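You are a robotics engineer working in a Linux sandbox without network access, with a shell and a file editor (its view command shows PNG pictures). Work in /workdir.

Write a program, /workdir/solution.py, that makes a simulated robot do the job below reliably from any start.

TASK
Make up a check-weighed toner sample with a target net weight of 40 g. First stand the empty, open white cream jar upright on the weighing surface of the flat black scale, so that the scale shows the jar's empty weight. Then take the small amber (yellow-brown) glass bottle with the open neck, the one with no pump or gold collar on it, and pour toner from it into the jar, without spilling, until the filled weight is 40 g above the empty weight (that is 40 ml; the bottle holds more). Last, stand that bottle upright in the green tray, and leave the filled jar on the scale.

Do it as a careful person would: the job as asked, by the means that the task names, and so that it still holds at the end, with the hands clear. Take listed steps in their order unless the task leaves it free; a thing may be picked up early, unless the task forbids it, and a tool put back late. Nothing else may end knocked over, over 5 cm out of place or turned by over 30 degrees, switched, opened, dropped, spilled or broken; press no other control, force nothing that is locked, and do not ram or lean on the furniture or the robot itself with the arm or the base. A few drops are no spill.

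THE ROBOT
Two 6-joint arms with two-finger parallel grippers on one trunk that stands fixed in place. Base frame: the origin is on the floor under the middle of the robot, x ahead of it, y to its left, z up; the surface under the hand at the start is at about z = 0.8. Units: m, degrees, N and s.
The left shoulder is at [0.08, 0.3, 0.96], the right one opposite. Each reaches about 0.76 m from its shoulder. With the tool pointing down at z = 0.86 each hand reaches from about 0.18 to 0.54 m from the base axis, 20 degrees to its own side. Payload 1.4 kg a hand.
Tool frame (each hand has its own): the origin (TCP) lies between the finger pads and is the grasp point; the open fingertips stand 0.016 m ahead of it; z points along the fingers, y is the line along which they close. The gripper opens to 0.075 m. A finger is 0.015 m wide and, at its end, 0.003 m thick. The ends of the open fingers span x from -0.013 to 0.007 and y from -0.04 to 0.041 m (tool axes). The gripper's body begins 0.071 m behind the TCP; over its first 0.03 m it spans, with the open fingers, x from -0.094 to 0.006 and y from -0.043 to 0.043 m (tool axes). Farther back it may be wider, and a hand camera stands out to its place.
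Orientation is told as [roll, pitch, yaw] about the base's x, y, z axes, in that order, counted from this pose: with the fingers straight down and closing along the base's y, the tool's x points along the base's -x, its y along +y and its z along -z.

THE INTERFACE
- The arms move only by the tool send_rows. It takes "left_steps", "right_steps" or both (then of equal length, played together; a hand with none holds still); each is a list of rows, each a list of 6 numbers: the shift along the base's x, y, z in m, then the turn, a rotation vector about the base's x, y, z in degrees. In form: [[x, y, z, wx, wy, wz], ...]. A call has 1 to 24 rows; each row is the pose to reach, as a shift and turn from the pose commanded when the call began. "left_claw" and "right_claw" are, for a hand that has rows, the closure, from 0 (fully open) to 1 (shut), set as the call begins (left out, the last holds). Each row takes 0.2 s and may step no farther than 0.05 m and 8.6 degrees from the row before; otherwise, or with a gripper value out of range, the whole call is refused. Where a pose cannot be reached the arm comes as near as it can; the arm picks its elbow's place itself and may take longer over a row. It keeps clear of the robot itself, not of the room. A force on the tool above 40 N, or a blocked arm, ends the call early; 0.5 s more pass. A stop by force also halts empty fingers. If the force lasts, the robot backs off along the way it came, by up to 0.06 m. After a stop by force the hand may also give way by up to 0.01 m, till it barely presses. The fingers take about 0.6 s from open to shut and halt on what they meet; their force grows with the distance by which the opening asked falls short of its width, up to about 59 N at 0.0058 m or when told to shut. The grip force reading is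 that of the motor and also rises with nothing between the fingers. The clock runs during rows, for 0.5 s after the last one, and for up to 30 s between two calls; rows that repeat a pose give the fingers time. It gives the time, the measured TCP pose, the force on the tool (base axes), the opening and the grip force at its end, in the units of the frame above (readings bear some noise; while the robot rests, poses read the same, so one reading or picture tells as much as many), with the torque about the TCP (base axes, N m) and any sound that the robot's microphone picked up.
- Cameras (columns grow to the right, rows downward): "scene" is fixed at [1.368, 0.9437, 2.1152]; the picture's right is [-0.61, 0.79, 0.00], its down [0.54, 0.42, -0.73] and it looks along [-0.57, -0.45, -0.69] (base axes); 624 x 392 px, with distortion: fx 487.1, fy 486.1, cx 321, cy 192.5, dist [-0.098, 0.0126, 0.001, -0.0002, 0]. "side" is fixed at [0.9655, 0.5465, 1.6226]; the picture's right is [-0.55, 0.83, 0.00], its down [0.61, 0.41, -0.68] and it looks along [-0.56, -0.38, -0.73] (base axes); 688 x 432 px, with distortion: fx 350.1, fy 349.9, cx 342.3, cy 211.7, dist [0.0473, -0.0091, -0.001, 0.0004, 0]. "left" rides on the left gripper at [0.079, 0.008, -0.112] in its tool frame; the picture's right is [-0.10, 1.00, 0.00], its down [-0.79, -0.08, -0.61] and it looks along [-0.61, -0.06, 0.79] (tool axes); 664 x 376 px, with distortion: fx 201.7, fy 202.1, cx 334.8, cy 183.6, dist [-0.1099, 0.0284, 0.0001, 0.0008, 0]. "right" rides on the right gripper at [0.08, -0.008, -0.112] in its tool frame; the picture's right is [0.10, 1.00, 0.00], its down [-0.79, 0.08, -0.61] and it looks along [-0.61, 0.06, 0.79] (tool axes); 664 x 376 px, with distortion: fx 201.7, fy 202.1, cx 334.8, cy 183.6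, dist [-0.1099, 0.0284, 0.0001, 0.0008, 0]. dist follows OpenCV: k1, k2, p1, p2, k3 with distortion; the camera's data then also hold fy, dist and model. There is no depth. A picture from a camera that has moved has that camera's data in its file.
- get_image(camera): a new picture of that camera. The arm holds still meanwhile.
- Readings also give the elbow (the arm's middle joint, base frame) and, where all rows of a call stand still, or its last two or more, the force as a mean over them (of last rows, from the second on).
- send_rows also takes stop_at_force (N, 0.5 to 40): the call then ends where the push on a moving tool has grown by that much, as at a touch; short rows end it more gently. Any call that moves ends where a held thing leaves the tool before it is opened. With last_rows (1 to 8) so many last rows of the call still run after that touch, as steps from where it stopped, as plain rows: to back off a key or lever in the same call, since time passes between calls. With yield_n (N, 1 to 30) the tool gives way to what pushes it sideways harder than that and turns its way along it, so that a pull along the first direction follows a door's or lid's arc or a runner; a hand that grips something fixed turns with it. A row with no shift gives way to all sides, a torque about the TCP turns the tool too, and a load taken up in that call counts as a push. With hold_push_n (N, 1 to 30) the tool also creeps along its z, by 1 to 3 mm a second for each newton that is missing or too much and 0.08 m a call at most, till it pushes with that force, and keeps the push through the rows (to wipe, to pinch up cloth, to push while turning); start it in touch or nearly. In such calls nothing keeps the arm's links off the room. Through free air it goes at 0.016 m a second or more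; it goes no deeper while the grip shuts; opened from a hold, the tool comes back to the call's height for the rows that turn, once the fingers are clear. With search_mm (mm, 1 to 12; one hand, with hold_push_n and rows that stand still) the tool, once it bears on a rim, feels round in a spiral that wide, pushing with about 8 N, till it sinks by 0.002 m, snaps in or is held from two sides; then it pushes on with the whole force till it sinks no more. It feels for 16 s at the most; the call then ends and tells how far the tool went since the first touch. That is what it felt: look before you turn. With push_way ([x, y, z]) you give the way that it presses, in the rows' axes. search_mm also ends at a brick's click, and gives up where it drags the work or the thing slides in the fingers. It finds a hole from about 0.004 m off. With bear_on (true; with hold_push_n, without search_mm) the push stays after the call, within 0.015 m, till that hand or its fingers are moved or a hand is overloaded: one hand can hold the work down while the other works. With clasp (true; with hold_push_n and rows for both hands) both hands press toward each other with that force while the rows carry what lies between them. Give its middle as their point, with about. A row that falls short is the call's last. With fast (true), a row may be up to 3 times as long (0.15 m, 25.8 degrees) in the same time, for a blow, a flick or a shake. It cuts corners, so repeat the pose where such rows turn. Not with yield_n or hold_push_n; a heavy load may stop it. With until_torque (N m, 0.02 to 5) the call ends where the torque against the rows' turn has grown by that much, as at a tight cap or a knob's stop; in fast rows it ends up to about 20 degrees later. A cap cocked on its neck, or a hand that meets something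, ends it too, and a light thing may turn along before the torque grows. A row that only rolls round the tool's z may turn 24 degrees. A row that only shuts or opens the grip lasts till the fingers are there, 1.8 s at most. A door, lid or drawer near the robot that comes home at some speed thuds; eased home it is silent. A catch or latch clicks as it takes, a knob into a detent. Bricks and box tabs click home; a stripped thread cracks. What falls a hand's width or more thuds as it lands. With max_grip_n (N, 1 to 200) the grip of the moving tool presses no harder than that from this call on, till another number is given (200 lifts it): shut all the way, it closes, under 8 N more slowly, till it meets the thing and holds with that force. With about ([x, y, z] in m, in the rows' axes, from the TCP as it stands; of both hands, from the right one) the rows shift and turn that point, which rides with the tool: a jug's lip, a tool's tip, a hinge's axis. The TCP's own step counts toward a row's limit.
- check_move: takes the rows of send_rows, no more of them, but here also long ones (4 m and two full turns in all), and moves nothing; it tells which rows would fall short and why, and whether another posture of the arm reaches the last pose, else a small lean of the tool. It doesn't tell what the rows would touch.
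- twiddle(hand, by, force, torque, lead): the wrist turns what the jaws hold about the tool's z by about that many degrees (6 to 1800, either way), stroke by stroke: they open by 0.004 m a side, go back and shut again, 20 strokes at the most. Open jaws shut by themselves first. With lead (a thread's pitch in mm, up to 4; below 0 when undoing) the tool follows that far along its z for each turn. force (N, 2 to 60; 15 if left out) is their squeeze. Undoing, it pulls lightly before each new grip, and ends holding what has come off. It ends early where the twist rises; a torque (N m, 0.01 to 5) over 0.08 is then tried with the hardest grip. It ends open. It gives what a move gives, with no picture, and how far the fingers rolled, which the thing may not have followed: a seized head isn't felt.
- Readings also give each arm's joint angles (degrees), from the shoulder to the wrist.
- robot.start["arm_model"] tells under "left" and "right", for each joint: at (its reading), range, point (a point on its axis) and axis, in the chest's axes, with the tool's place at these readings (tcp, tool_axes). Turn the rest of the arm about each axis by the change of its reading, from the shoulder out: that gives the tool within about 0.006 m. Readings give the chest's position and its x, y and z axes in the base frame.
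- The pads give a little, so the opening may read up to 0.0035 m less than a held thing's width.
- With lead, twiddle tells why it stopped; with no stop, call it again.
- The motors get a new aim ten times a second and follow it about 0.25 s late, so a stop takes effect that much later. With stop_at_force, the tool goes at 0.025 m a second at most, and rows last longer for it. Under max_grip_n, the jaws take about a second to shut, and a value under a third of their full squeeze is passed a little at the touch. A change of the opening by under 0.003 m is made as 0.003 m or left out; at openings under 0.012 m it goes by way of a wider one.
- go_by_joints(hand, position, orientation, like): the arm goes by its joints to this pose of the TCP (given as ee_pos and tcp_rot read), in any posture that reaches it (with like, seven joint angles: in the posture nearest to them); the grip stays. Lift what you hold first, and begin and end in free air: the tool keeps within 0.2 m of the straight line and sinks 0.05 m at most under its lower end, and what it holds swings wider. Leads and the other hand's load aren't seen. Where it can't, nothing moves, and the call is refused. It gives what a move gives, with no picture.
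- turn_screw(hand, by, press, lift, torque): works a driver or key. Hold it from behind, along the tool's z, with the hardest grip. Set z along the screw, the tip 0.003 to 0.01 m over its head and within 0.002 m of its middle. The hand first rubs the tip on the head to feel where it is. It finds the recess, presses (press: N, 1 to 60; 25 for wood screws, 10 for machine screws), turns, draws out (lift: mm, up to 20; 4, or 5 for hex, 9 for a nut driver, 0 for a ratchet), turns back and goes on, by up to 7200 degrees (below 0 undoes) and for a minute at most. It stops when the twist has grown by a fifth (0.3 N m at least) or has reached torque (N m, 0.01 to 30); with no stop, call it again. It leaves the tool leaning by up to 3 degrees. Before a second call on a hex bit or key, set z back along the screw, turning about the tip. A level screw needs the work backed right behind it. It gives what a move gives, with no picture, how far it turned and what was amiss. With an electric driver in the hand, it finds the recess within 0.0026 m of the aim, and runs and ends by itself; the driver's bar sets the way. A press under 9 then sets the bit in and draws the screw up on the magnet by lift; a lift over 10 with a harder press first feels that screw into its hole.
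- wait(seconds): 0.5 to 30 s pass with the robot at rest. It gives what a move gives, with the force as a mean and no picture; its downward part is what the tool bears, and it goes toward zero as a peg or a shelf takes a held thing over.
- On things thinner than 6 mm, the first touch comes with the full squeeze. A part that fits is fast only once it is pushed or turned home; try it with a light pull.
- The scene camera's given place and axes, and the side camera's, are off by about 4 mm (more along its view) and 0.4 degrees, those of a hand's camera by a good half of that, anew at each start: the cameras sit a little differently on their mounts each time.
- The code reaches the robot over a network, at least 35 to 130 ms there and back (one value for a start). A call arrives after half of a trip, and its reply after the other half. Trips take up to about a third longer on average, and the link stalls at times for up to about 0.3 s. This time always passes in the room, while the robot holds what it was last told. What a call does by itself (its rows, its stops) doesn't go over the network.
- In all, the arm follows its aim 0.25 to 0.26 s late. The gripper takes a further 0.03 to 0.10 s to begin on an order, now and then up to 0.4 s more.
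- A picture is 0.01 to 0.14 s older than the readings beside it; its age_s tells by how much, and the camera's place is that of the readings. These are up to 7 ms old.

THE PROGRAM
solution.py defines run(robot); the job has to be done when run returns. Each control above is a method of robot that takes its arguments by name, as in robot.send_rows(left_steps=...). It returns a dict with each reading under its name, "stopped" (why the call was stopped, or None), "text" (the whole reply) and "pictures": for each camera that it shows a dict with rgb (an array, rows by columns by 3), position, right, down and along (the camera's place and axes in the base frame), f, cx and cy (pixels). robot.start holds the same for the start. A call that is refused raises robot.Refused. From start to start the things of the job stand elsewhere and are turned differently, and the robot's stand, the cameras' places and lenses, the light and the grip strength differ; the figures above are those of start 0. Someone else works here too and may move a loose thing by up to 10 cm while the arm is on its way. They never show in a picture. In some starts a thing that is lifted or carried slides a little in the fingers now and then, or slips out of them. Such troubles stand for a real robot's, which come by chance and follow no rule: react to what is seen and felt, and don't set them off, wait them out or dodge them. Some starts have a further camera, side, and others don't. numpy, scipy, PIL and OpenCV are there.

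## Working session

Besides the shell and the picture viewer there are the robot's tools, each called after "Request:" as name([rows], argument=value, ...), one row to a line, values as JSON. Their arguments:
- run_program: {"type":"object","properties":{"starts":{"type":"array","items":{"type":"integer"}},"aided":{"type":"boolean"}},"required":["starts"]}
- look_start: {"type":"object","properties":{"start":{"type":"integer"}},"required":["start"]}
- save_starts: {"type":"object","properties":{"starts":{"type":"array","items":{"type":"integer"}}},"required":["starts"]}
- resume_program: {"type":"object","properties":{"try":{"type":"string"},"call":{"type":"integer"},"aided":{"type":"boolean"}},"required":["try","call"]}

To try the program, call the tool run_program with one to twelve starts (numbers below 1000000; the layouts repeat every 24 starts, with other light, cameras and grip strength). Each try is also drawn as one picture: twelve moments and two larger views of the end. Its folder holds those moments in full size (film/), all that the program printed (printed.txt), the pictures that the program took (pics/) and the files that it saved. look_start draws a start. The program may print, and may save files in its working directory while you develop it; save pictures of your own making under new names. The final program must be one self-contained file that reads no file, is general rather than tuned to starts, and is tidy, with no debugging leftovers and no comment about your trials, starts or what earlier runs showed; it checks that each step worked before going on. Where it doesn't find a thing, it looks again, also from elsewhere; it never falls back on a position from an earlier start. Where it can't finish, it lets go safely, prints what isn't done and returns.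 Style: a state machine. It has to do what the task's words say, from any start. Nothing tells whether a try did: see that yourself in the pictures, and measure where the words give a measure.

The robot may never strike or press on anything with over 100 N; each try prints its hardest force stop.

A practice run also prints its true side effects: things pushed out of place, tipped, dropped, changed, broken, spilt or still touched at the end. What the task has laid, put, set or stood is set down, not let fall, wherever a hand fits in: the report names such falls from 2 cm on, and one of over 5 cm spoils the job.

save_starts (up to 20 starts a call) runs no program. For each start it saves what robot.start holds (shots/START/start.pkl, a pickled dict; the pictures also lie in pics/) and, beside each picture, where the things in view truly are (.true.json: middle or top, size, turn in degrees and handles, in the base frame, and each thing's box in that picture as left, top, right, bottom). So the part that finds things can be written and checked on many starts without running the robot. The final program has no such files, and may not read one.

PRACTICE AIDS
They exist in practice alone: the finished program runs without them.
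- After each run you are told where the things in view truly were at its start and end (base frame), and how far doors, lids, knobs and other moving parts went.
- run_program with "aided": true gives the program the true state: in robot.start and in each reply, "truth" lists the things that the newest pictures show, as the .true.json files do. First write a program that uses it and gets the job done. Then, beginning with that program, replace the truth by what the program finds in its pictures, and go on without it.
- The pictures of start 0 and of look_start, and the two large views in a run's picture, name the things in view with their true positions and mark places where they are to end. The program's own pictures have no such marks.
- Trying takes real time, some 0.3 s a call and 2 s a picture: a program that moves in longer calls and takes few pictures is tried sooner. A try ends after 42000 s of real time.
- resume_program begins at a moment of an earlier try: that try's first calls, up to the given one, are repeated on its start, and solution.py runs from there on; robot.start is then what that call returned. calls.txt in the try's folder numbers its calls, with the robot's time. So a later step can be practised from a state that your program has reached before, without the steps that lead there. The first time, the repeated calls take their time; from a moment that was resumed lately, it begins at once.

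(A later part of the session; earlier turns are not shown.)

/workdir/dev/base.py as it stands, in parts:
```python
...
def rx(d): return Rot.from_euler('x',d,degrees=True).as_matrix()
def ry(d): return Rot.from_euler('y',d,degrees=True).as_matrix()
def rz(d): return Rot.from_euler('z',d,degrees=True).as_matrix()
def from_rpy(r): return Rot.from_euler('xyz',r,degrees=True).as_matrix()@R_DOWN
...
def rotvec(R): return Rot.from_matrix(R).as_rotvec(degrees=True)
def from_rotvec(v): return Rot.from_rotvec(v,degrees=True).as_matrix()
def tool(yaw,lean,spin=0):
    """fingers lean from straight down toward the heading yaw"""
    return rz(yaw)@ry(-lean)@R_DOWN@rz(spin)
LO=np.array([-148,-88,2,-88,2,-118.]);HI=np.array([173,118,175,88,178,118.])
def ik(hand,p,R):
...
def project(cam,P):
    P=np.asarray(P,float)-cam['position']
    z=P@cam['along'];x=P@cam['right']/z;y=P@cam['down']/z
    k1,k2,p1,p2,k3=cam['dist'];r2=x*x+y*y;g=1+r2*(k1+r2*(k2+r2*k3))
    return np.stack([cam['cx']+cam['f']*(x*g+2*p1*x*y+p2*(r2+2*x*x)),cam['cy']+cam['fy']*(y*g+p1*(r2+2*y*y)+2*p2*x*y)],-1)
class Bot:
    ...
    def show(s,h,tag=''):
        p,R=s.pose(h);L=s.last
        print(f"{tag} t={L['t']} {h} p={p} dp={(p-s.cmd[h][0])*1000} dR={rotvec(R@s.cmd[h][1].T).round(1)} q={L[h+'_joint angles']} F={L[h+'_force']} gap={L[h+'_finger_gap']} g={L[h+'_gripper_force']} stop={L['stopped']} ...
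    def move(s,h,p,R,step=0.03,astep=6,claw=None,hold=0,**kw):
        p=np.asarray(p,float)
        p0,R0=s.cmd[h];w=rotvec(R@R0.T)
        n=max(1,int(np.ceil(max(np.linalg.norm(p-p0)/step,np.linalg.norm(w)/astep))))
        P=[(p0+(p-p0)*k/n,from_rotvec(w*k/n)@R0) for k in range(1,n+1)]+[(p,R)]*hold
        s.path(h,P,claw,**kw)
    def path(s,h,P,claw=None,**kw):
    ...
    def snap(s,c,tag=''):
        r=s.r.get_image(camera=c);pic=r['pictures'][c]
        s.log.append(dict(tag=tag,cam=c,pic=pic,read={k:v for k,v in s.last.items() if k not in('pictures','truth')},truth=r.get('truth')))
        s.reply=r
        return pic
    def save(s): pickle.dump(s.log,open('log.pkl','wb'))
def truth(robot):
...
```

View /workdir/view/a.png

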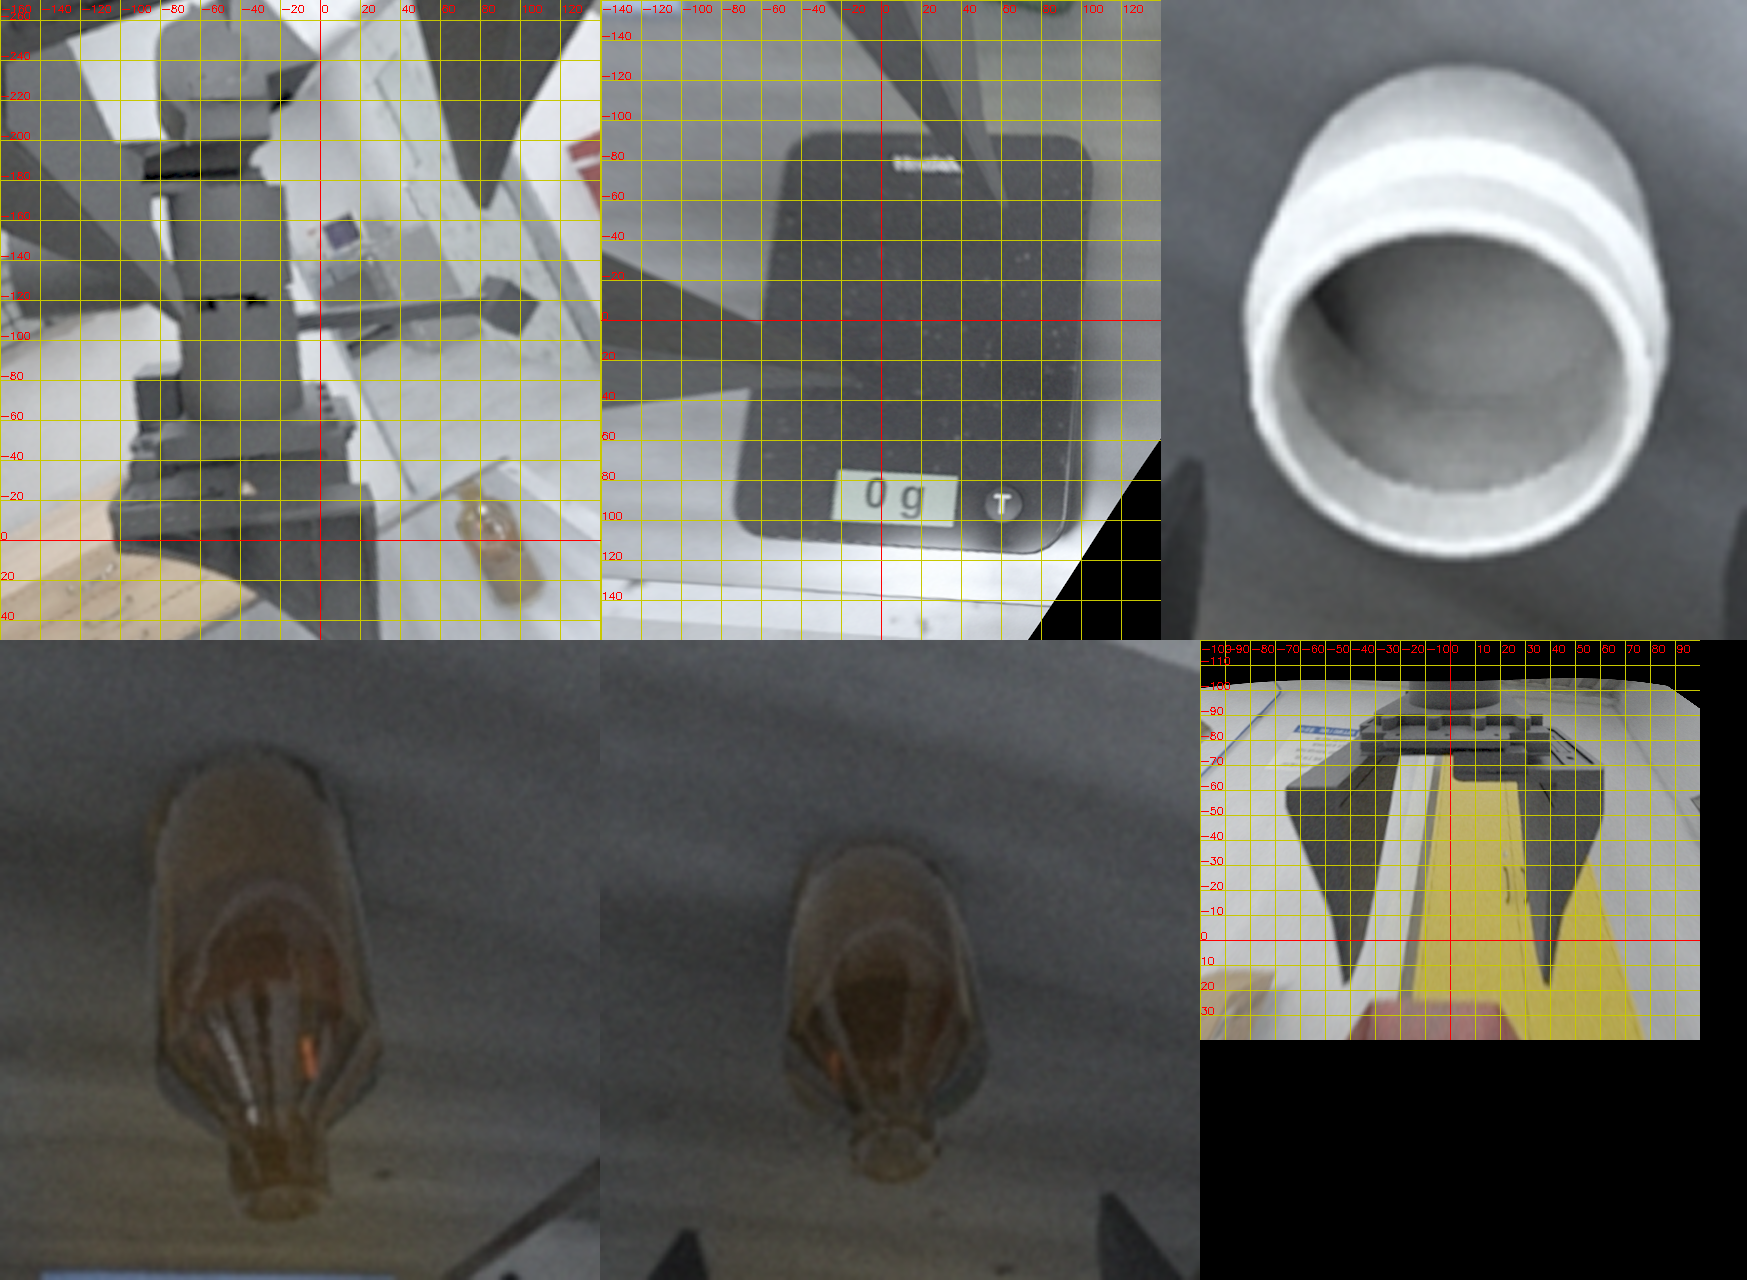

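```bash
cd /workdir; cat >> dev/base.py <<'E'
def fk(hand,q):
    s=-1 if hand=='left' else 1
    A=rz(s*q[0]);p=np.array([0.06,-0.3*s,0.96])+A@[0.02,0,0]
    A=A@ry(q[1]);p=p+A@[0,0,0.264]
    A=A@ry(q[2]);p=p+A@[-0.06,0,0.245]
    A=A@ry(q[3]);p=p+A@[0,0,0.074]
    A=A@rx(s*(q[4]-90))@rz(s*q[5])
    return p+A@[0.044,0,0.1663],A
def jmove(b,h,p,R,**kw):
    q0=ik(h,*b.cmd[h])[0];q1=ik(h,p,R)[0]
    n=1
    while True:
        P=[fk(h,q0+(q1-q0)*k/n) for k in range(n+1)]
        if all(np.linalg.norm(a[0]-c[0])<0.04 and np.linalg.norm(rotvec(a[1]@c[1].T))<7.5 for a,c in zip(P,P[1:])):break
        n+=1
    b.path(h,P[1:],**kw)
CAMP={'left':np.array([0.079,0.008,-0.112]),'right':np.array([0.08,-0.008,-0.112])}
E
cat > dev/e2.py <<'E'
def run(robot):
    b=Bot(robot);T=truth(robot);P=T['pan']
    rng=np.random.default_rng(1)
    for h,s in(('left',1),('right',-1)):
        b.move(h,b.cmd[h][0]+[0,0,0.1],b.cmd[h][1])
        jmove(b,h,[0.3,0.52*s,1.0],tool(42*s,15))
    b.snap('scene','park');b.snap('side','park')
    for h,s in(('left',1),('right',-1)):
        C=[]
        while len(C)<26:
            R=tool(rng.uniform(-180,180),rng.uniform(0,55),rng.uniform(-180,180))
            p=np.array([P[0]+rng.uniform(-.15,.15),P[1]+rng.uniform(-.2,.2),rng.uniform(0.95,1.02)])
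            q,m=ik(h,p,R);c=p+R@CAMP[h]
            if m<0.01 or (q<LO+8).any() or (q>HI-8).any() or c[2]<0.96 or q[2]>135: continue
            d=R.T@(P+[-0.02,0,0]-c);d/=np.linalg.norm(d)
            if d@np.array([-0.35,0,0.93])<0.93: continue
            C.append((q,p,R))
        q=ik(h,*b.cmd[h])[0]
        while C:
            i=int(np.argmin([np.linalg.norm(c[0]-q) for c in C]));q,p,R=C.pop(i)
            jmove(b,h,p,R);b.show(h);b.snap(h,'cal')
        jmove(b,h,[0.3,0.52*s,1.0],tool(42*s,15))
    b.save()
E
cat dev/base.py dev/e2.py > solution.py
```

```text
(no output)
```

Request:
run_program(starts=[4,10], aided=true)

```text
start 4: the program ran to its end; ended at 113 s after 112 calls; force stops 0; side effects: none; picture: runs/005_start4/film.png
truly, at the start (base frame, m): cream jar middle [0.32, -0.169, 0.828], turned 94.0 degrees; check scale pan top [0.442, 0.027, 0.818], turned -96.0 degrees; perfume bottle middle [0.416, 0.18, 0.844], turned -44.0 degrees; green pass tray top [0.705, 0.05, 0.804], turned 170.0 degrees; bottle collar middle [0.585, -0.286, 0.892], turned -126.0 degrees; crimped bottle middle [0.585, -0.286, 0.851], turned -126.0 degrees; perfume bottle middle [0.564, -0.429, 0.848], turned 66.0 degrees; bottle collar middle [0.599, -0.157, 0.892], turned -178.0 degrees; crimped bottle middle [0.599, -0.157, 0.851], turned -178.0 degrees; collar tray middle [0.627, -0.225, 0.817], turned -96.0 degrees; bottle collar middle [0.662, -0.229, 0.892], turned -20.0 degrees; crimped bottle middle [0.662, -0.229, 0.851], turned -20.0 degrees; perfume bottle middle [0.643, -0.438, 0.848], turned 171.0 degrees; bottle tray middle [0.597, -0.493, 0.817], turned -96.0 degrees; check scale middle [0.424, 0.029, 0.809], turned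 -96.0 degrees; perfume bottle middle [0.55, -0.548, 0.848], turned 47.0 degrees
truly, at the end (base frame, m): cream jar middle [0.32, -0.169, 0.828], turned 94.0 degrees; check scale pan top [0.442, 0.027, 0.818], turned -96.0 degrees; perfume bottle middle [0.416, 0.18, 0.844], turned -44.0 degrees; green pass tray top [0.705, 0.05, 0.804], turned 170.0 degrees; perfume bottle middle [0.55, -0.548, 0.848], turned 47.0 degrees; jar lid middle [0.523, -0.696, 0.851], turned 54.0 degrees; perfume bottle middle [0.564, -0.429, 0.848], turned 66.0 degrees; cream jar middle [0.523, -0.696, 0.828], turned 54.0 degrees; bottle tray middle [0.597, -0.493, 0.817], turned -96.0 degrees; perfume bottle middle [0.63, -0.557, 0.848], turned 109.0 degrees; bottle collar middle [0.585, -0.286, 0.892], turned -126.0 degrees; perfume bottle middle [0.643, -0.438, 0.848], turned 171.0 degrees; crimped bottle middle [0.585, -0.286, 0.851], turned -126.0 degrees
truly, parts that move: check scale tare button slides from 0 (shut) to 2 (open) mm: -0 at the start, -0 to -0 on the way, -0 at the end
1606  1.2707] dR=[-0.4 -0.2  0.3] q=[65.7, 31.3, 0.0, 68.6, 62.6, 122.1, 86.2] F=[0.8, 5.0, 1.4] gap=0.0751 g=0.0 stop=None
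 t=87.3 right p=[0.3101 0.0882 0.9514] dp=[-2.2571  2.1095 -3.2423] dR=[-0.4  0.4  0.6] q=[64.7, 9.9, 0.0, 116.1, 12.9, 125.2, 98.1] F=[1.9, 6.6, 0.2] gap=0.0751 g=0.0 stop=None
 t=92.5 right p=[ 0.3036 -0.0769  0.9759] dp=[1.2373 1.5824 1.241 ] dR=[ 0.3 -0.4 -0.2] q=[63.8, -8.8, 0.0, 128.1, 29.0, 121.4, -62.2] F=[-1.4, 0.0, -1.9] gap=0.0751 g=0.1 stop=None
 t=93.8 right p=[ 0.3833 -0.1151  0.9747] dp=[-1.6838 -2.0694  0.401 ] dR=[ 0.3 -0.2 -0.6] q=[39.6, -2.7, 0.0, 116.3, 34.3, 97.8, -69.8] F=[-4.6, -3.4, -3.6] gap=0.0751 g=0.0 stop=None
 t=94.8 right p=[ 0.3466 -0.1348  0.959 ] dp=[2.3534 2.7621 1.6673] dR=[ 0.2 -0.5 -0.3] q=[38.0, -7.3, 0.0, 120.6, 41.9, 91.2, -78.0] F=[1.9, 3.1, 1.1] gap=0.0751 g=0.1 stop=None
 t=95.8 right p=[ 0.3452 -0.13    0.9761] dp=[-1.7941 -1.6017 -0.4426] dR=[0.2 0.  0.5] q=[42.1, 0.9, 0.0, 107.5, 56.3, 98.1, -74.1] F=[-3.7, -5.3, -4.0] gap=0.0751 g=0.0 stop=None
 t=97.2 right p=[ 0.4133 -0.0397  0.9547] dp=[-3.8794 -2.0492 -0.6216] dR=[-0.5  0.3 -0.4] q=[41.6, 11.3, 0.0, 104.9, 33.1, 88.7, -83.8] F=[-5.2, -3.6, -1.7] gap=0.0751 g=0.1 stop=None
 t=98.7 right p=[ 0.4202 -0.0146  0.956 ] dp=[-0.7902 -1.9651  0.4477] dR=[ 0.3  0.2 -0.2] q=[43.1, 14.8, 0.0, 100.7, 36.9, 88.7, -107.4] F=[-3.6, -5.2, -2.9] gap=0.0751 g=0.0 stop=None
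 t=99.7 right p=[ 0.4142 -0.0284  0.998 ] dp=[ 1.2035  0.3671 -1.2675] dR=[0.  0.3 0.4] q=[46.1, 7.7, 0.0, 104.0, 35.4, 98.5, -105.4] F=[4.0, 3.6, 1.0] gap=0.0751 g=0.1 stop=None
 t=100.9 right p=[ 0.3635 -0.0239  0.9948] dp=[ 0.9275  1.1555 -1.3591] dR=[-0.6 -0.2  0.1] q=[44.4, -5.6, 0.0, 120.6, 23.3, 80.3, -99.0] F=[0.1, 1.4, -1.4] gap=0.0751 g=0.1 stop=None
 t=102.4 right p=[ 0.4183 -0.0958  0.9682] dp=[-1.4578 -1.265  -1.0627] dR=[ 0.1 -0.3 -0.3] q=[22.8, 6.7, 0.0, 106.8, 41.2, 58.7, -101.7] F=[-4.0, -1.0, -2.4] gap=0.0751 g=0.0 stop=None
 t=103.6 right p=[ 0.5049 -0.1502  0.9891] dp=[-3.9124 -2.6934  0.5538] dR=[-0.5  0.1 -0.3] q=[8.6, 28.0, 0.0, 73.3, 65.2, 47.4, -108.9] F=[-9.4, 1.3, -4.1] gap=0.0751 g=0.0 stop=None
 t=106.2 right p=[ 0.3519 -0.0144  0.979 ] dp=[-1.6257 -0.391   1.2594] dR=[ 0.6 -0.   0.4] q=[55.7, 32.2, 0.0, 66.9, 76.7, 106.7, -50.6] F=[-4.1, -7.9, -4.6] gap=0.0751 g=0.1 stop=None
 t=108.5 right p=[ 0.3142 -0.0867  0.9521] dp=[1.4156 0.3527 0.1908] dR=[-0.2  0.2 -0.4] q=[31.1, -14.1, 0.0, 132.5, 24.4, 59.2, -64.2] F=[3.7, 3.5, 1.5] gap=0.0751 g=0.1 stop=None

start 10: the program ran to its end; ended at 108 s after 112 calls; force stops 0; side effects: none; picture: runs/005_start10/film.png
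truly, at the start (base frame, m): cream jar middle [0.354, -0.274, 0.828], turned 149.0 degrees; check scale pan top [0.395, -0.083, 0.818], turned -90.0 degrees; perfume bottle middle [0.51, 0.161, 0.844], turned 25.0 degrees; green pass tray top [0.686, -0.065, 0.804], turned 179.0 degrees; bottle collar middle [0.571, -0.248, 0.892], turned -172.0 degrees; crimped bottle middle [0.571, -0.248, 0.851], turned -172.0 degrees; bottle collar middle [0.571, -0.378, 0.892], turned -120.0 degrees; crimped bottle middle [0.571, -0.378, 0.851], turned -120.0 degrees; check scale tare button middle [0.291, -0.138, 0.819], slid to -0.0 (shut 0.0, open 0.002); collar tray middle [0.606, -0.314, 0.817], turned -90.0 degrees; check scale middle [0.377, -0.083, 0.809], turned -90.0 degrees; bottle collar middle [0.641, -0.314, 0.892], turned -14.0 degrees; crimped bottle middle [0.641, -0.314, 0.851], turned -14.0 degrees; wiping cloth middle [0.642, 0.207, 0.801], its own corners [[0.688, 0.307, 0.801], [0.687, 0.306, 0.803], [0.684, 0.109, 0.803], [0.686, 0.107, 0.801]], 54% lying open; perfume bottle middle [0.566, -0.523, 0.848], turned 72.0 degrees; perfume bottle middle [0.646, -0.524, 0.848], turned 177.0 degrees
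truly, at the end (base frame, m): cream jar middle [0.354, -0.274, 0.828], turned 149.0 degrees; check scale pan top [0.395, -0.083, 0.818], turned -90.0 degrees; perfume bottle middle [0.51, 0.161, 0.844], turned 25.0 degrees; green pass tray top [0.686, -0.065, 0.804], turned 179.0 degrees; perfume bottle middle [0.566, -0.523, 0.848], turned 72.0 degrees; bottle collar middle [0.571, -0.378, 0.892], turned -120.0 degrees; perfume bottle middle [0.565, -0.643, 0.848], turned 53.0 degrees; crimped bottle middle [0.571, -0.378, 0.851], turned -120.0 degrees; bottle tray middle [0.606, -0.584, 0.817], turned -90.0 degrees; perfume bottle middle [0.646, -0.524, 0.848], turned 177.0 degrees; bottle collar middle [0.571, -0.248, 0.892], turned -172.0 degrees; perfume bottle middle [0.645, -0.644, 0.848], turned 116.0 degrees; bottle collar middle [0.641, -0.314, 0.892], turned -14.0 degrees; crimped bottle middle [0.571, -0.248, 0.851], turned -172.0 degrees; jar lid middle [0.555, -0.793, 0.851], turned 61.0 degrees; collar tray middle [0.606, -0.314, 0.817], turned -90.0 degrees
truly, parts that move: check scale tare button slides from 0 (shut) to 2 (open) mm: -0 at the start, -0 to -0 on the way, -0 at the end
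0.393  -0.2095  1.0066] dR=[ 0.1 -0.4 -0.3] q=[33.5, 6.0, 0.0, 102.3, 69.8, 88.6, -1.9] F=[-1.7, -0.9, -1.1] gap=0.075 g=0.0 stop=None
 t=84.1 right p=[ 0.3437 -0.0505  0.9601] dp=[-1.7629  1.2342  0.5025] dR=[ 0.6 -0.1 -0.4] q=[45.1, 27.8, 0.0, 74.0, 72.1, 96.9, -6.6] F=[-6.7, -7.2, -2.9] gap=0.075 g=0.1 stop=None
 t=85.1 right p=[ 0.3888 -0.0667  0.9584] dp=[-0.0471 -0.0121  1.4803] dR=[ 0.5 -0.7 -0.3] q=[38.1, 34.1, 0.0, 64.5, 75.0, 94.4, -8.1] F=[-7.7, -5.6, -4.2] gap=0.075 g=0.1 stop=None
 t=87.0 right p=[ 0.354  -0.2508  0.9991] dp=[ 1.856  -0.7173  0.7473] dR=[-0.4  0.1 -0.1] q=[14.3, 8.7, 0.0, 90.3, 77.2, 87.6, -46.5] F=[1.4, 1.5, -0.2] gap=0.075 g=0.1 stop=None
 t=89.2 right p=[ 0.414  -0.0991  0.9555] dp=[-2.3653 -1.809   2.3909] dR=[ 0.1  0.3 -0.5] q=[34.7, 20.9, 0.0, 85.6, 62.3, 87.8, -79.6] F=[-4.6, -4.5, -2.6] gap=0.075 g=0.0 stop=None
 t=90.8 right p=[ 0.3003 -0.0708  0.9792] dp=[ 1.1496  2.8569 -2.3202] dR=[-0.1  0.4 -0. ] q=[54.4, 10.9, 0.0, 94.1, 70.8, 96.9, -73.2] F=[3.0, 1.9, 2.0] gap=0.075 g=0.0 stop=None
 t=92.2 right p=[ 0.3054 -0.1225  0.9752] dp=[-1.1285  1.5104 -2.5339] dR=[-0.3  0.7  0.6] q=[51.5, 6.2, 0.0, 102.7, 66.8, 106.3, -55.2] F=[3.2, 5.6, 2.0] gap=0.075 g=0.1 stop=None
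 t=94.4 right p=[ 0.3035 -0.1035  0.9861] dp=[-0.3603 -0.4949 -0.7572] dR=[ 0.5  0.1 -0.5] q=[57.9, 10.2, 0.0, 98.7, 79.4, 111.9, -100.8] F=[0.7, -0.7, 0.4] gap=0.075 g=0.1 stop=None
 t=96.6 right p=[ 0.3017 -0.2373  0.9769] dp=[1.7002 1.1068 0.3545] dR=[-0.5  0.2  0.6] q=[27.8, -20.9, 0.0, 125.2, 59.4, 94.6, -88.1] F=[3.8, 4.3, 3.4] gap=0.075 g=0.1 stop=None
 t=97.8 right p=[ 0.3377 -0.2222  0.9751] dp=[-0.2897  0.84    0.7972] dR=[-0.6  0.1  0.3] q=[24.3, -24.7, 0.0, 132.7, 39.9, 89.8, -83.8] F=[4.4, 3.9, 3.4] gap=0.075 g=0.1 stop=None
 t=99.0 right p=[ 0.3682 -0.1517  0.9525] dp=[-1.984  -4.0426 -2.8216] dR=[-0.5  0.2 -0.7] q=[29.5, -10.9, 0.0, 127.7, 33.1, 82.7, -94.0] F=[-3.1, -2.0, -2.0] gap=0.075 g=0.1 stop=None
 t=101.1 right p=[ 0.3312 -0.198   0.9968] dp=[ 0.2549  1.1162 -1.1341] dR=[0.  0.5 0.7] q=[31.7, -29.0, 0.0, 133.7, 32.0, 97.7, -50.3] F=[2.8, 1.2, 4.0] gap=0.075 g=0.1 stop=None
 t=103.3 right p=[ 0.3309 -0.2262  1.0156] dp=[-1.4034 -0.7665 -1.0225] dR=[-0.4 -0.4  0.3] q=[-1.8, -8.4, 0.0, 108.5, 63.4, 49.9, -48.2] F=[-5.2, 2.0, -2.9] gap=0.075 g=0.1 stop=None
 t=105.5 right p=[ 0.2506 -0.2366  0.9616] dp=[ 2.4837 -0.5544 -0.9595] dR=[-0.7 -0.3  0.4] q=[-17.1, -7.7, 0.0, 128.1, 66.4, 39.7, -23.6] F=[3.7, -0.8, 1.0] gap=0.075 g=0.1 stop=None
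```

```bash
cd /workdir; cat > dev/vis0.py <<'E'
import sys;sys.path.insert(0,'dev')
from base import *
def moved(cam,x):
    c=dict(cam);R=from_rotvec(x[3:6]);c['position']=cam['position']+x[:3]
    for k in('right','down','along'):c[k]=R@cam[k]
    return c
def rrect(w,h,r,step,cx=0,cy=0):
    P=[];N=[]
    for k,(a,b) in enumerate(((w,h),(h,w),(w,h),(h,w))):
        R=rz(90*k)[:2,:2];n=max(2,int((b-2*r)/step))
        for t in (np.arange(n)+.5)/n: P.append(R@[a/2,(b-2*r)*(t-.5)]);N.append(R@[1,0])
        if r>0.004:
            for t in (22,45,68):
                d=np.array([np.cos(np.radians(t)),np.sin(np.radians(t))]);P.append(R@([a/2-r,b/2-r]+r*d));N.append(R@d)
    return np.array(P)+[cx,cy],np.array(N)
def sample(im,px):
    return cv2.remap(im,px[...,0].astype(np.float32),px[...,1].astype(np.float32),cv2.INTER_LINEAR,borderMode=cv2.BORDER_REPLICATE)
G=dict(w=.17,h=.22,r=.018,dw=.060,dh=.025,dx=0,dy=-.0866,zb=0.018)
def scale_model(c,yaw,campos,g=G):
    R=rz(yaw);P,N=rrect(g['w'],g['h'],g['r'],0.008);D,M=rrect(g['dw'],g['dh'],0.001,0.004,g['dx'],g['dy'])
    P3=np.c_[np.r_[P,D],np.zeros(len(P)+len(D))]@R.T+[c[0],c[1],0.818];N3=np.c_[np.r_[N,M],np.zeros(len(P)+len(D))]@R.T
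    facing=((campos-P3)*N3).sum(1)>0
    P3[:len(P),2]-=facing[:len(P)]*g['zb']
    w=np.r_[np.where(facing[:len(P)],0.0,1),np.ones(len(D))]
    return P3,N3,np.r_[np.ones(len(P)),-np.ones(len(D))],w
def profiles(cam,gray,P,N,pol,Rr):
    u=project(cam,P);T=np.cross([0,0,1],N);t=project(cam,P+T*1e-4)-u;n=np.c_[t[:,1],-t[:,0]];n/=np.linalg.norm(n,axis=1)[:,None]
    n*=np.sign(((project(cam,P+N*1e-4)-u)*n).sum(1))[:,None]
    d=np.arange(-Rr-1,Rr+1.01,0.5)
    pr=sample(gray,u[:,None]+d[None,:,None]*n[:,None])
    g=(pr[:,4:]-pr[:,:-4])*pol[:,None]
    H,W=gray.shape;ok=(u[:,0]>3)&(u[:,0]<W-4)&(u[:,1]>3)&(u[:,1]<H-4)&((P-cam['position'])@cam['along']>0.03)
    return u,n,d[2:-2],g*ok[:,None]
def fitcam(cam,c,yaw,g=G,seed=0):
    gray=np.log(cv2.GaussianBlur(cam['rgb'].astype(np.float32).mean(2),(0,0),0.7)+20)
    x=np.zeros(6);sig=np.array([.012]*3+[4.]*3);rng=np.random.default_rng(seed)
    P,N,pol,w=scale_model(c,yaw,cam['position'],g)
    # coarse: random search on blurred directional gradient
    best=None
    mu=np.zeros(6);C=np.diag(sig**2)
    for it,bl in enumerate((6,5,4,3,2.5,2,1.5)):
        gb=cv2.GaussianBlur(gray,(0,0),bl);gx=cv2.Sobel(gb,-1,1,0)/8*bl;gy=cv2.Sobel(gb,-1,0,1)/8*bl
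        X=rng.multivariate_normal(mu,C,600);X[0]=mu
        u0,n,_,_=profiles(moved(cam,mu),gray,P,N,pol,2)
        U=np.array([project(moved(cam,xx),P) for xx in X])
        s=(np.tanh((sample(gx,U)*n[:,0]+sample(gy,U)*n[:,1])*pol/0.25)*w).sum(1)
        E=X[np.argsort(-s)[:50]];mu=E.mean(0);C=np.cov(E.T)*1.3
    x=mu
    for Rr in(6,4,3,2,2):
        cm=moved(cam,x);u,n,d,gr=profiles(cm,gray,P,N,pol,Rr)
        k=gr.argmax(1);pk=gr.max(1);e=np.clip(gr-0.6*pk[:,None],0,None)*(np.abs(d[None]-d[k][:,None])<1.6);dd=(e*d).sum(1)/(e.sum(1)+1e-9)
        ww=w*np.clip(pk/0.15,0,1)
        J=np.stack([((project(moved(cam,x+np.eye(6)[i]*sig*1e-3),P)-u)*n).sum(1)*1e3 for i in range(6)],1)
        dx=np.zeros(6)
        for _ in range(6):
            r=dd-J@dx;W=ww/(1+(r/(0.25*Rr))**2)
            dx=np.linalg.solve(J.T@(J*W[:,None])/0.25+np.eye(6),J.T@(W*dd)/0.25-x/sig)
        x=x+dx*sig
    return x,dict(P=P,N=N,r=r,W=W,n=n,u=u+n*dd[:,None],pol=pol,frac=(W>0.4).sum()/w.sum(),w=w)
if __name__=='__main__':
    for run,c,yaw in(('005_start4',(.424,.029),-96),('005_start10',(.377,-.083),-90)):
        L=[l for l in pickle.load(open(f'runs/{run}/log.pkl','rb')) if l['tag']=='cal'];ims=[]
        for l in L:
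            x,i=fitcam(l['pic'],c,yaw);l['x']=x;l['i']=i
            im=l['pic']['rgb'][:,:,::-1].copy()
            for u,W,w in zip(project(moved(l['pic'],x),i['P']),i['W'],i['w']):
                if w>0:cv2.circle(im,tuple(np.round(u).astype(int)),1,(0,255,0) if W>.4 else(0,0,255),-1)
            ims.append(im[:260,100:560])
        cv2.imwrite(f'view/{run}.png',np.vstack([np.hstack(ims[i:i+4]) for i in range(0,48,12)]))
        pickle.dump(L,open(f'view/{run}.pkl','wb'))
        for l in L[::3]:
            h=l['cam'];p=np.array(l['read'][h+'_ee_pos']);R=from_rpy(l['read'][h+'_tcp_rot']);x=l['x'];cp=l['pic']['position']
            dp=cp+x[:3]+from_rotvec(x[3:])@(p-cp)-p
            print(h,np.delete(l['read'][h+'_joint angles'],2).round(),'tcp',(dp*1000).round(1),'rot',x[3:].round(1),'rot_tool',(R.T@x[3:]).round(1),round(l['i']['frac'],2))
E
time python3 dev/vis0.py
```

```text
left [ 15.  12.  89.  78.  70. -14.] tcp [-7.4  1.1  2.3] rot [ 0.4 -4.5  2.2] rot_tool [-2.7 -4.2 -0.6] 0.79
left [36.  9. 96. 49. 83. 51.] tcp [-11.  -10.4  11.4] rot [-2.8 -3.9  2.7] rot_tool [ 3.1 -4.1 -1.8] 0.81
left [  7.  -2. 105.  69.  70.  56.] tcp [-8.2 -2.4  4.6] rot [ 0.4 -4.7  2.7] rot_tool [ 3.5 -4.1 -0.9] 0.75
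left [ 34.  24.  71.  77. 102.  56.] tcp [ -9.9 -11.    5.7] rot [-2.8 -4.9  2.2] rot_tool [ 3.8 -3.5 -3.2] 0.81
left [ 50.  35.  67.  71. 110.  12.] tcp [-13.1 -12.2   3.8] rot [-3.9 -4.6  2.6] rot_tool [-0.4 -4.9 -4.3] 0.84
left [ 39.  -8. 116.  34.  78.  15.] tcp [-14.2 -10.7  11.5] rot [-3.1 -3.6  2.7] rot_tool [-0.2 -5.3 -1.2] 0.84
left [16. 36. 80. 52. 47. 67.] tcp [-9.2 -4.   5.4] rot [-0.3 -3.   2. ] rot_tool [ 2.7 -2.2  0.7] 0.84
left [ 36.   8.  96.  59.  86. -88.] tcp [-2.9 -2.4 12.4] rot [-3.1 -3.9  2.8] rot_tool [-5.2  0.4 -2.4] 0.85
left [ 71.  41.  66.  71. 138. -45.] tcp [-18.3  -9.    8.8] rot [-6.3 -3.2  1.6] rot_tool [-3.2 -1.7 -6.3] 0.85
right [ 10.  -7. 129.  34.  44.  18.] tcp [-10.9  -7.   11.1] rot [ 1.2 -0.6 -1.4] rot_tool [-0.9 -1.6  0.6] 0.8
right [ 5. 27. 95. 66. 36. 85.] tcp [  3.5 -11.2   8.5] rot [ 1.  -0.4 -1.6] rot_tool [-1.6  1.   0.5] 0.61
right [31. 22. 86. 65. 80. 58.] tcp [-6.4  4.9 10.6] rot [ 1.1 -1.9 -2.9] rot_tool [-2.1 -1.8  2.5] 0.84
right [42. 30. 71. 77. 89.  7.] tcp [-9.7  1.6  4.6] rot [ 1.8 -2.4 -3.1] rot_tool [-0.  -3.1  3.1] 0.76
right [ 65.  10. 116.  13. 125.  98.] tcp [-18.6   5.3  12.1] rot [ 4.  -0.6 -1. ] rot_tool [-2.3  0.5  3.5] 0.64
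right [ 38.  -7. 121.  42.  91. -78.] tcp [-6.1 -8.7 10.3] rot [ 2.9 -1.1 -1.8] rot_tool [ 2.4 -1.2  2.4] 0.81
right [  43.   15.  101.   37.   89. -107.] tcp [ -3.  -16.1   7.6] rot [ 5.1 -0.5 -1.9] rot_tool [ 4.4 -0.8  3.2] 0.75
right [  23.    7.  107.   41.   59. -102.] tcp [ -3.  -12.4   8.3] rot [ 1.9 -0.4 -2. ] rot_tool [ 2.3 -0.1  1.6] 0.79
right [ 31. -14. 132.  24.  59. -64.] tcp [ -8.4 -11.3   7.3] rot [ 2.  -0.1 -1.6] rot_tool [ 1.8 -1.2  1.4] 0.85
left [36. 12. 90. 71. 71.  7.] tcp [-0.7  2.   2.1] rot [ 0.9 -2.5 -1.7] rot_tool [-1.9 -1.   2.4] 0.86
left [ 54.  16.  81.  70.  86. -54.] tcp [1.  0.4 4.4] rot [ 0.3 -1.7 -2. ] rot_tool [-1.1  0.5  2.3] 0.92
left [ 71.  17.  95.  55. 106. -55.] tcp [-2.  -2.3  5.1] rot [ 1.3 -1.7 -2. ] rot_tool [-0.9  1.2  2.5] 0.85
left [ 38.  20.  79.  75.  65. -77.] tcp [3.3 1.1 2.3] rot [-0.  -1.7 -2.4] rot_tool [-0.3  0.7  2.8] 0.79
left [ 77.  26.  85.  46. 128.  -2.] tcp [-5.  -1.9  3.3] rot [ 2.3 -2.2 -1.3] rot_tool [-2.   0.1  2.8] 0.93
left [41. 22. 84. 62. 78. 65.] tcp [-2.   0.6  2.8] rot [ 1.5 -2.2 -1.9] rot_tool [-0.7 -1.9  2.5] 0.88
left [ 33.  -6. 108.  61.  77.  82.] tcp [-2.7  2.3  3. ] rot [ 1.7 -2.2 -1.6] rot_tool [ 0.  -2.1  2.5] 0.88
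left [23. 31. 89. 51. 40. 46.] tcp [-0.7  2.3 -2.1] rot [ 0.9 -2.4 -1.5] rot_tool [-1.1 -0.9  2.5] 0.94
left [ 30. -13. 135.  14.  76.  42.] tcp [-5.3  4.6  4.3] rot [ 2.3 -2.2 -0.7] rot_tool [-1.2 -1.2  2.7] 0.71
right [-32.  10. 124.  75.  42.  44.] tcp [ 3.2  2.5 -0.2] rot [-0.2  2.4  1.6] rot_tool [ 2.8 -0.1  1. ] 0.93
right [42. 15. 92. 67. 92. 36.] tcp [ 2.1 -6.9  2.7] rot [-2.7  0.2  0.3] rot_tool [ 2.6  0.4 -0.6] 0.81
right [ 36.  30.  72.  66. 102.  62.] tcp [ 2.8 -6.1  1.1] rot [-2.9  0.5  0.2] rot_tool [ 2.6 -0.8 -1. ] 0.45
right [ 65.   4. 105.  53. 121.  86.] tcp [ 4.2 -9.6  0.2] rot [-3.  -1.1  0.1] rot_tool [ 1.6 -2.1 -1.8] 0.91
right [45. 28. 74. 72. 97. -7.] tcp [ 3.4 -8.9  5. ] rot [-2.1  0.7  0.2] rot_tool [ 0.7  2.1 -0.6] 0.8
right [ 35.  21.  86.  62.  88. -80.] tcp [-1.  -8.3  0.6] rot [-2.4  1.2 -0.1] rot_tool [-2.1  1.6 -0.1] 0.65
right [  58.   10.   99.   79.  112. -101.] tcp [ 7.6 -8.7  8.4] rot [-2.9  0.4  0.5] rot_tool [-2.5  0.8 -1.3] 0.73
right [ 30. -11. 128.  33.  83. -94.] tcp [  0.1 -13.   -5. ] rot [-1.6  2.  -0.3] rot_tool [-2.5  0.3  0.4] 0.57
right [-17.  -8. 128.  66.  40. -24.] tcp [-1.7 -0.9  1.3] rot [-0.7  2.3  0.7] rot_tool [0.6 2.1 1.2] 0.94
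real	0m27.165s
user	0m26.690s
sys	0m0.512s
```

View /workdir/view/005_start4.png

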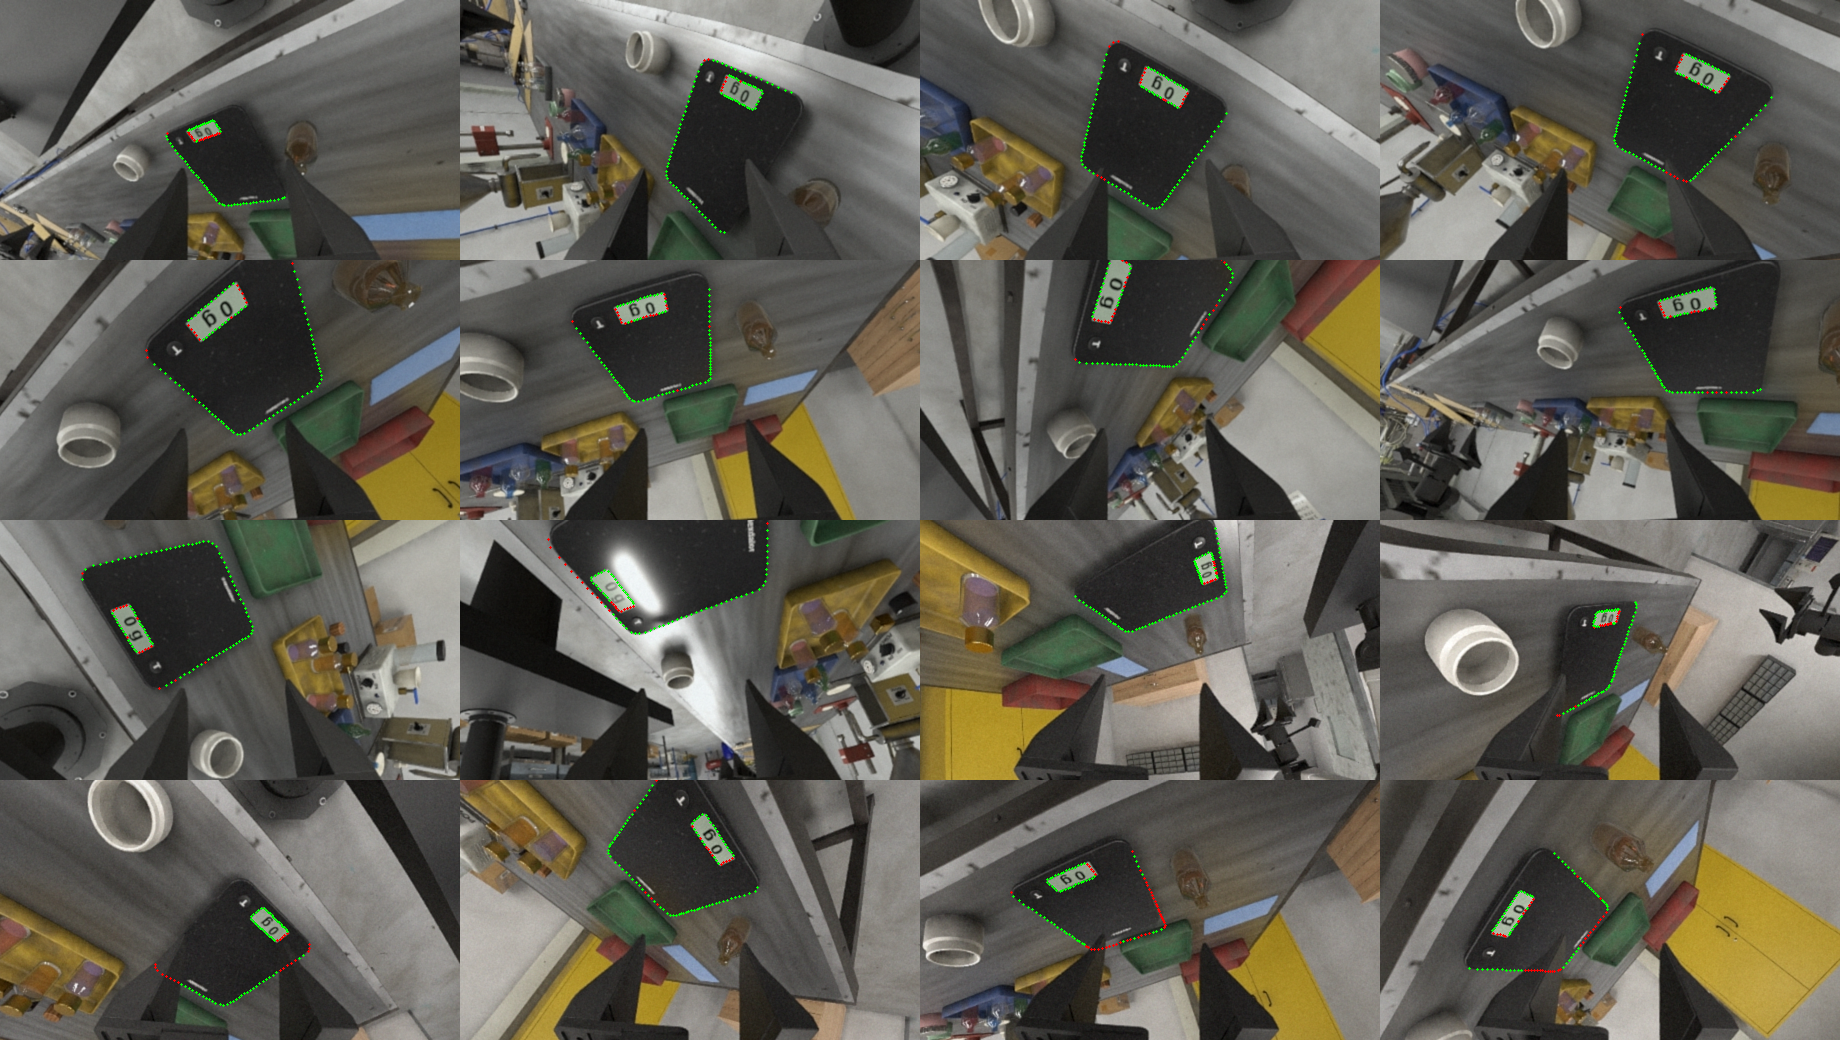

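```bash
cd /workdir; cat > dev/cal1.py <<'E'
import sys;sys.path.insert(0,'dev')
from vis0 import *
from scipy.optimize import least_squares
import scipy.sparse as sp
runs=(('005_start4',(.424,.029),-96),('005_start10',(.377,-.083),-90))
LL=[pickle.load(open(f'view/{r[0]}.pkl','rb')) for r in runs]
# --- geometry of the scale from all views
keys=['h','r','dw','dh','dx','dy']
def local(g):
    P,N=rrect(.17,.22,.018,0.008);D,M=rrect(.060,.025,0.001,0.004)
    corner=(np.abs(N).min(1)>.1)
    P=P+np.c_[0*P[:,0],np.where(np.abs(N[:,1])>.1,np.sign(N[:,1])*(g[0]-.22)/2,0)]-corner[:,None]*N*(g[1]-.018)*.35
    D=D*[g[2]/.06,g[3]/.025]+[g[4],g[5]]
    return np.r_[P,D]
V=[(l,r) for L,r in zip(LL,runs) for l in L if l['i']['frac']>0.7]
g=np.array([.22,.018,.06,.025,0,-.0866]);gs=np.array([.001]*6)
def res(l,r,x,g):
    P=np.c_[local(g),np.zeros(len(l['i']['P']))]@rz(r[2]).T+[r[1][0],r[1][1],.818]
    return ((project(moved(l['pic'],x),P)-l['i']['u'])*l['i']['n']).sum(1)*l['i']['w']
sig=np.array([.012]*3+[4.]*3)
for it in range(8):
    A=np.eye(6)*1e-3;bb=np.zeros(6);S=[]
    for l,r in V:
        r0=res(l,r,l['x'],g);W=1/(1+(r0/0.7)**2)
        Jx=np.stack([(res(l,r,l['x']+np.eye(6)[i]*sig*1e-3,g)-r0)*1e3 for i in range(6)],1)
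        Jg=np.stack([(res(l,r,l['x'],g+np.eye(6)[i]*gs*1e-2)-r0)*1e2 for i in range(6)],1)
        Hi=np.linalg.inv(Jx.T@(Jx*W[:,None])+.1*np.eye(6));B=Jx.T@(Jg*W[:,None]);bx=Jx.T@(W*r0)
        A+=Jg.T@(Jg*W[:,None])-B.T@Hi@B;bb+=Jg.T@(W*r0)-B.T@Hi@bx;S.append((Hi,B,bx))
    dg=-np.linalg.solve(A,bb);g=g+dg*gs
    for (l,r),(Hi,B,bx) in zip(V,S):l['x']=l['x']-Hi@(bx+B@dg)*sig
print(dict(zip(keys,g.round(4))))
print('median px',np.median(np.abs(np.concatenate([res(l,r,l['x'],g)[l['i']['w']>0] for l,r in V]))))
# --- joint offset model
for L,r in zip(LL,runs):
  for h in('left','right'):
    S=[l for l in L if l['cam']==h and l['i']['frac']>0.7]
    def errs(y):
        E=[]
        for l in S:
            p=np.array(l['read'][h+'_ee_pos']);R=from_rpy(l['read'][h+'_tcp_rot']);q=ik(h,p,R)[0];x=l['x'];cp=l['pic']['position']
            pt=cp+x[:3]+from_rotvec(x[3:])@(p-cp);Rt=from_rotvec(x[3:])@R
            pm,Rm=fk(h,q+y[:6]);pm=pm+Rm@y[6:9]*1e-3;Rm=Rm@from_rotvec(y[9:12])
            E.append(np.r_[(pt-pm)*1e3,rotvec(Rt@Rm.T)])
        return np.array(E)
    f=least_squares(lambda y:np.r_[(errs(y)/[2,2,2,.5,.5,.5]).ravel(),y/([3]*6+[2]*3+[.3]*3)],np.zeros(12),loss='soft_l1')
    print(r[0],h,len(S),'offs',f.x.round(1),'\n   raw rms',np.sqrt((errs(np.zeros(12))**2).mean(0)).round(1),'resid rms',np.sqrt((errs(f.x)**2).mean(0)).round(1),'max',np.abs(errs(f.x)).max(0).round(1))
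E
time python3 dev/cal1.py
```

```text
{'h': np.float64(0.2205), 'r': np.float64(0.0195), 'dw': np.float64(0.0626), 'dh': np.float64(0.0259), 'dx': np.float64(0.0001), 'dy': np.float64(-0.087)}
median px 0.11634893989409914
005_start4 left 16 offs [  1.8  -3.6   5.7  -7.    1.5   3.9   4.7   1.5 -12.8  -0.   -0.3  -0. ] 
   raw rms [12.3  8.   9.1  3.1  4.1  2.3] resid rms [2.9 4.5 5.7 0.6 0.6 0.4] max [ 5.5 10.7 15.8  1.1  1.1  1. ]
005_start4 right 17 offs [ -0.3  -1.9   3.3  -3.8  -0.8   2.4   6.3   3.1 -15.7   0.4  -0.2  -0. ] 
   raw rms [ 9.8 10.5  9.6  2.7  1.1  2.1] resid rms [3.1 2.2 3.1 0.4 0.3 0.3] max [8.5 4.1 5.6 1.4 0.6 1.1]
005_start10 left 20 offs [ 0.6  0.2  0.3 -0.5  1.4 -2.1  1.2 -1.4 -7.7 -0.2 -0.4  0. ] 
   raw rms [4.  3.4 4.1 1.5 2.  1.7] resid rms [1.3 1.3 1.2 0.4 0.2 0.2] max [2.8 3.2 2.9 0.7 0.4 0.4]
005_start10 right 21 offs [-0.5  1.5 -2.2  3.2  1.6 -0.9  1.   1.6  0.5 -0.1 -0.6 -0. ] 
   raw rms [3.  7.9 4.  2.2 1.6 0.7] resid rms [2.  2.  2.9 0.4 0.3 0.4] max [4.  4.8 6.  1.  0.7 1.1]
real	0m16.413s
user	0m15.607s
sys	0m0.318s
```

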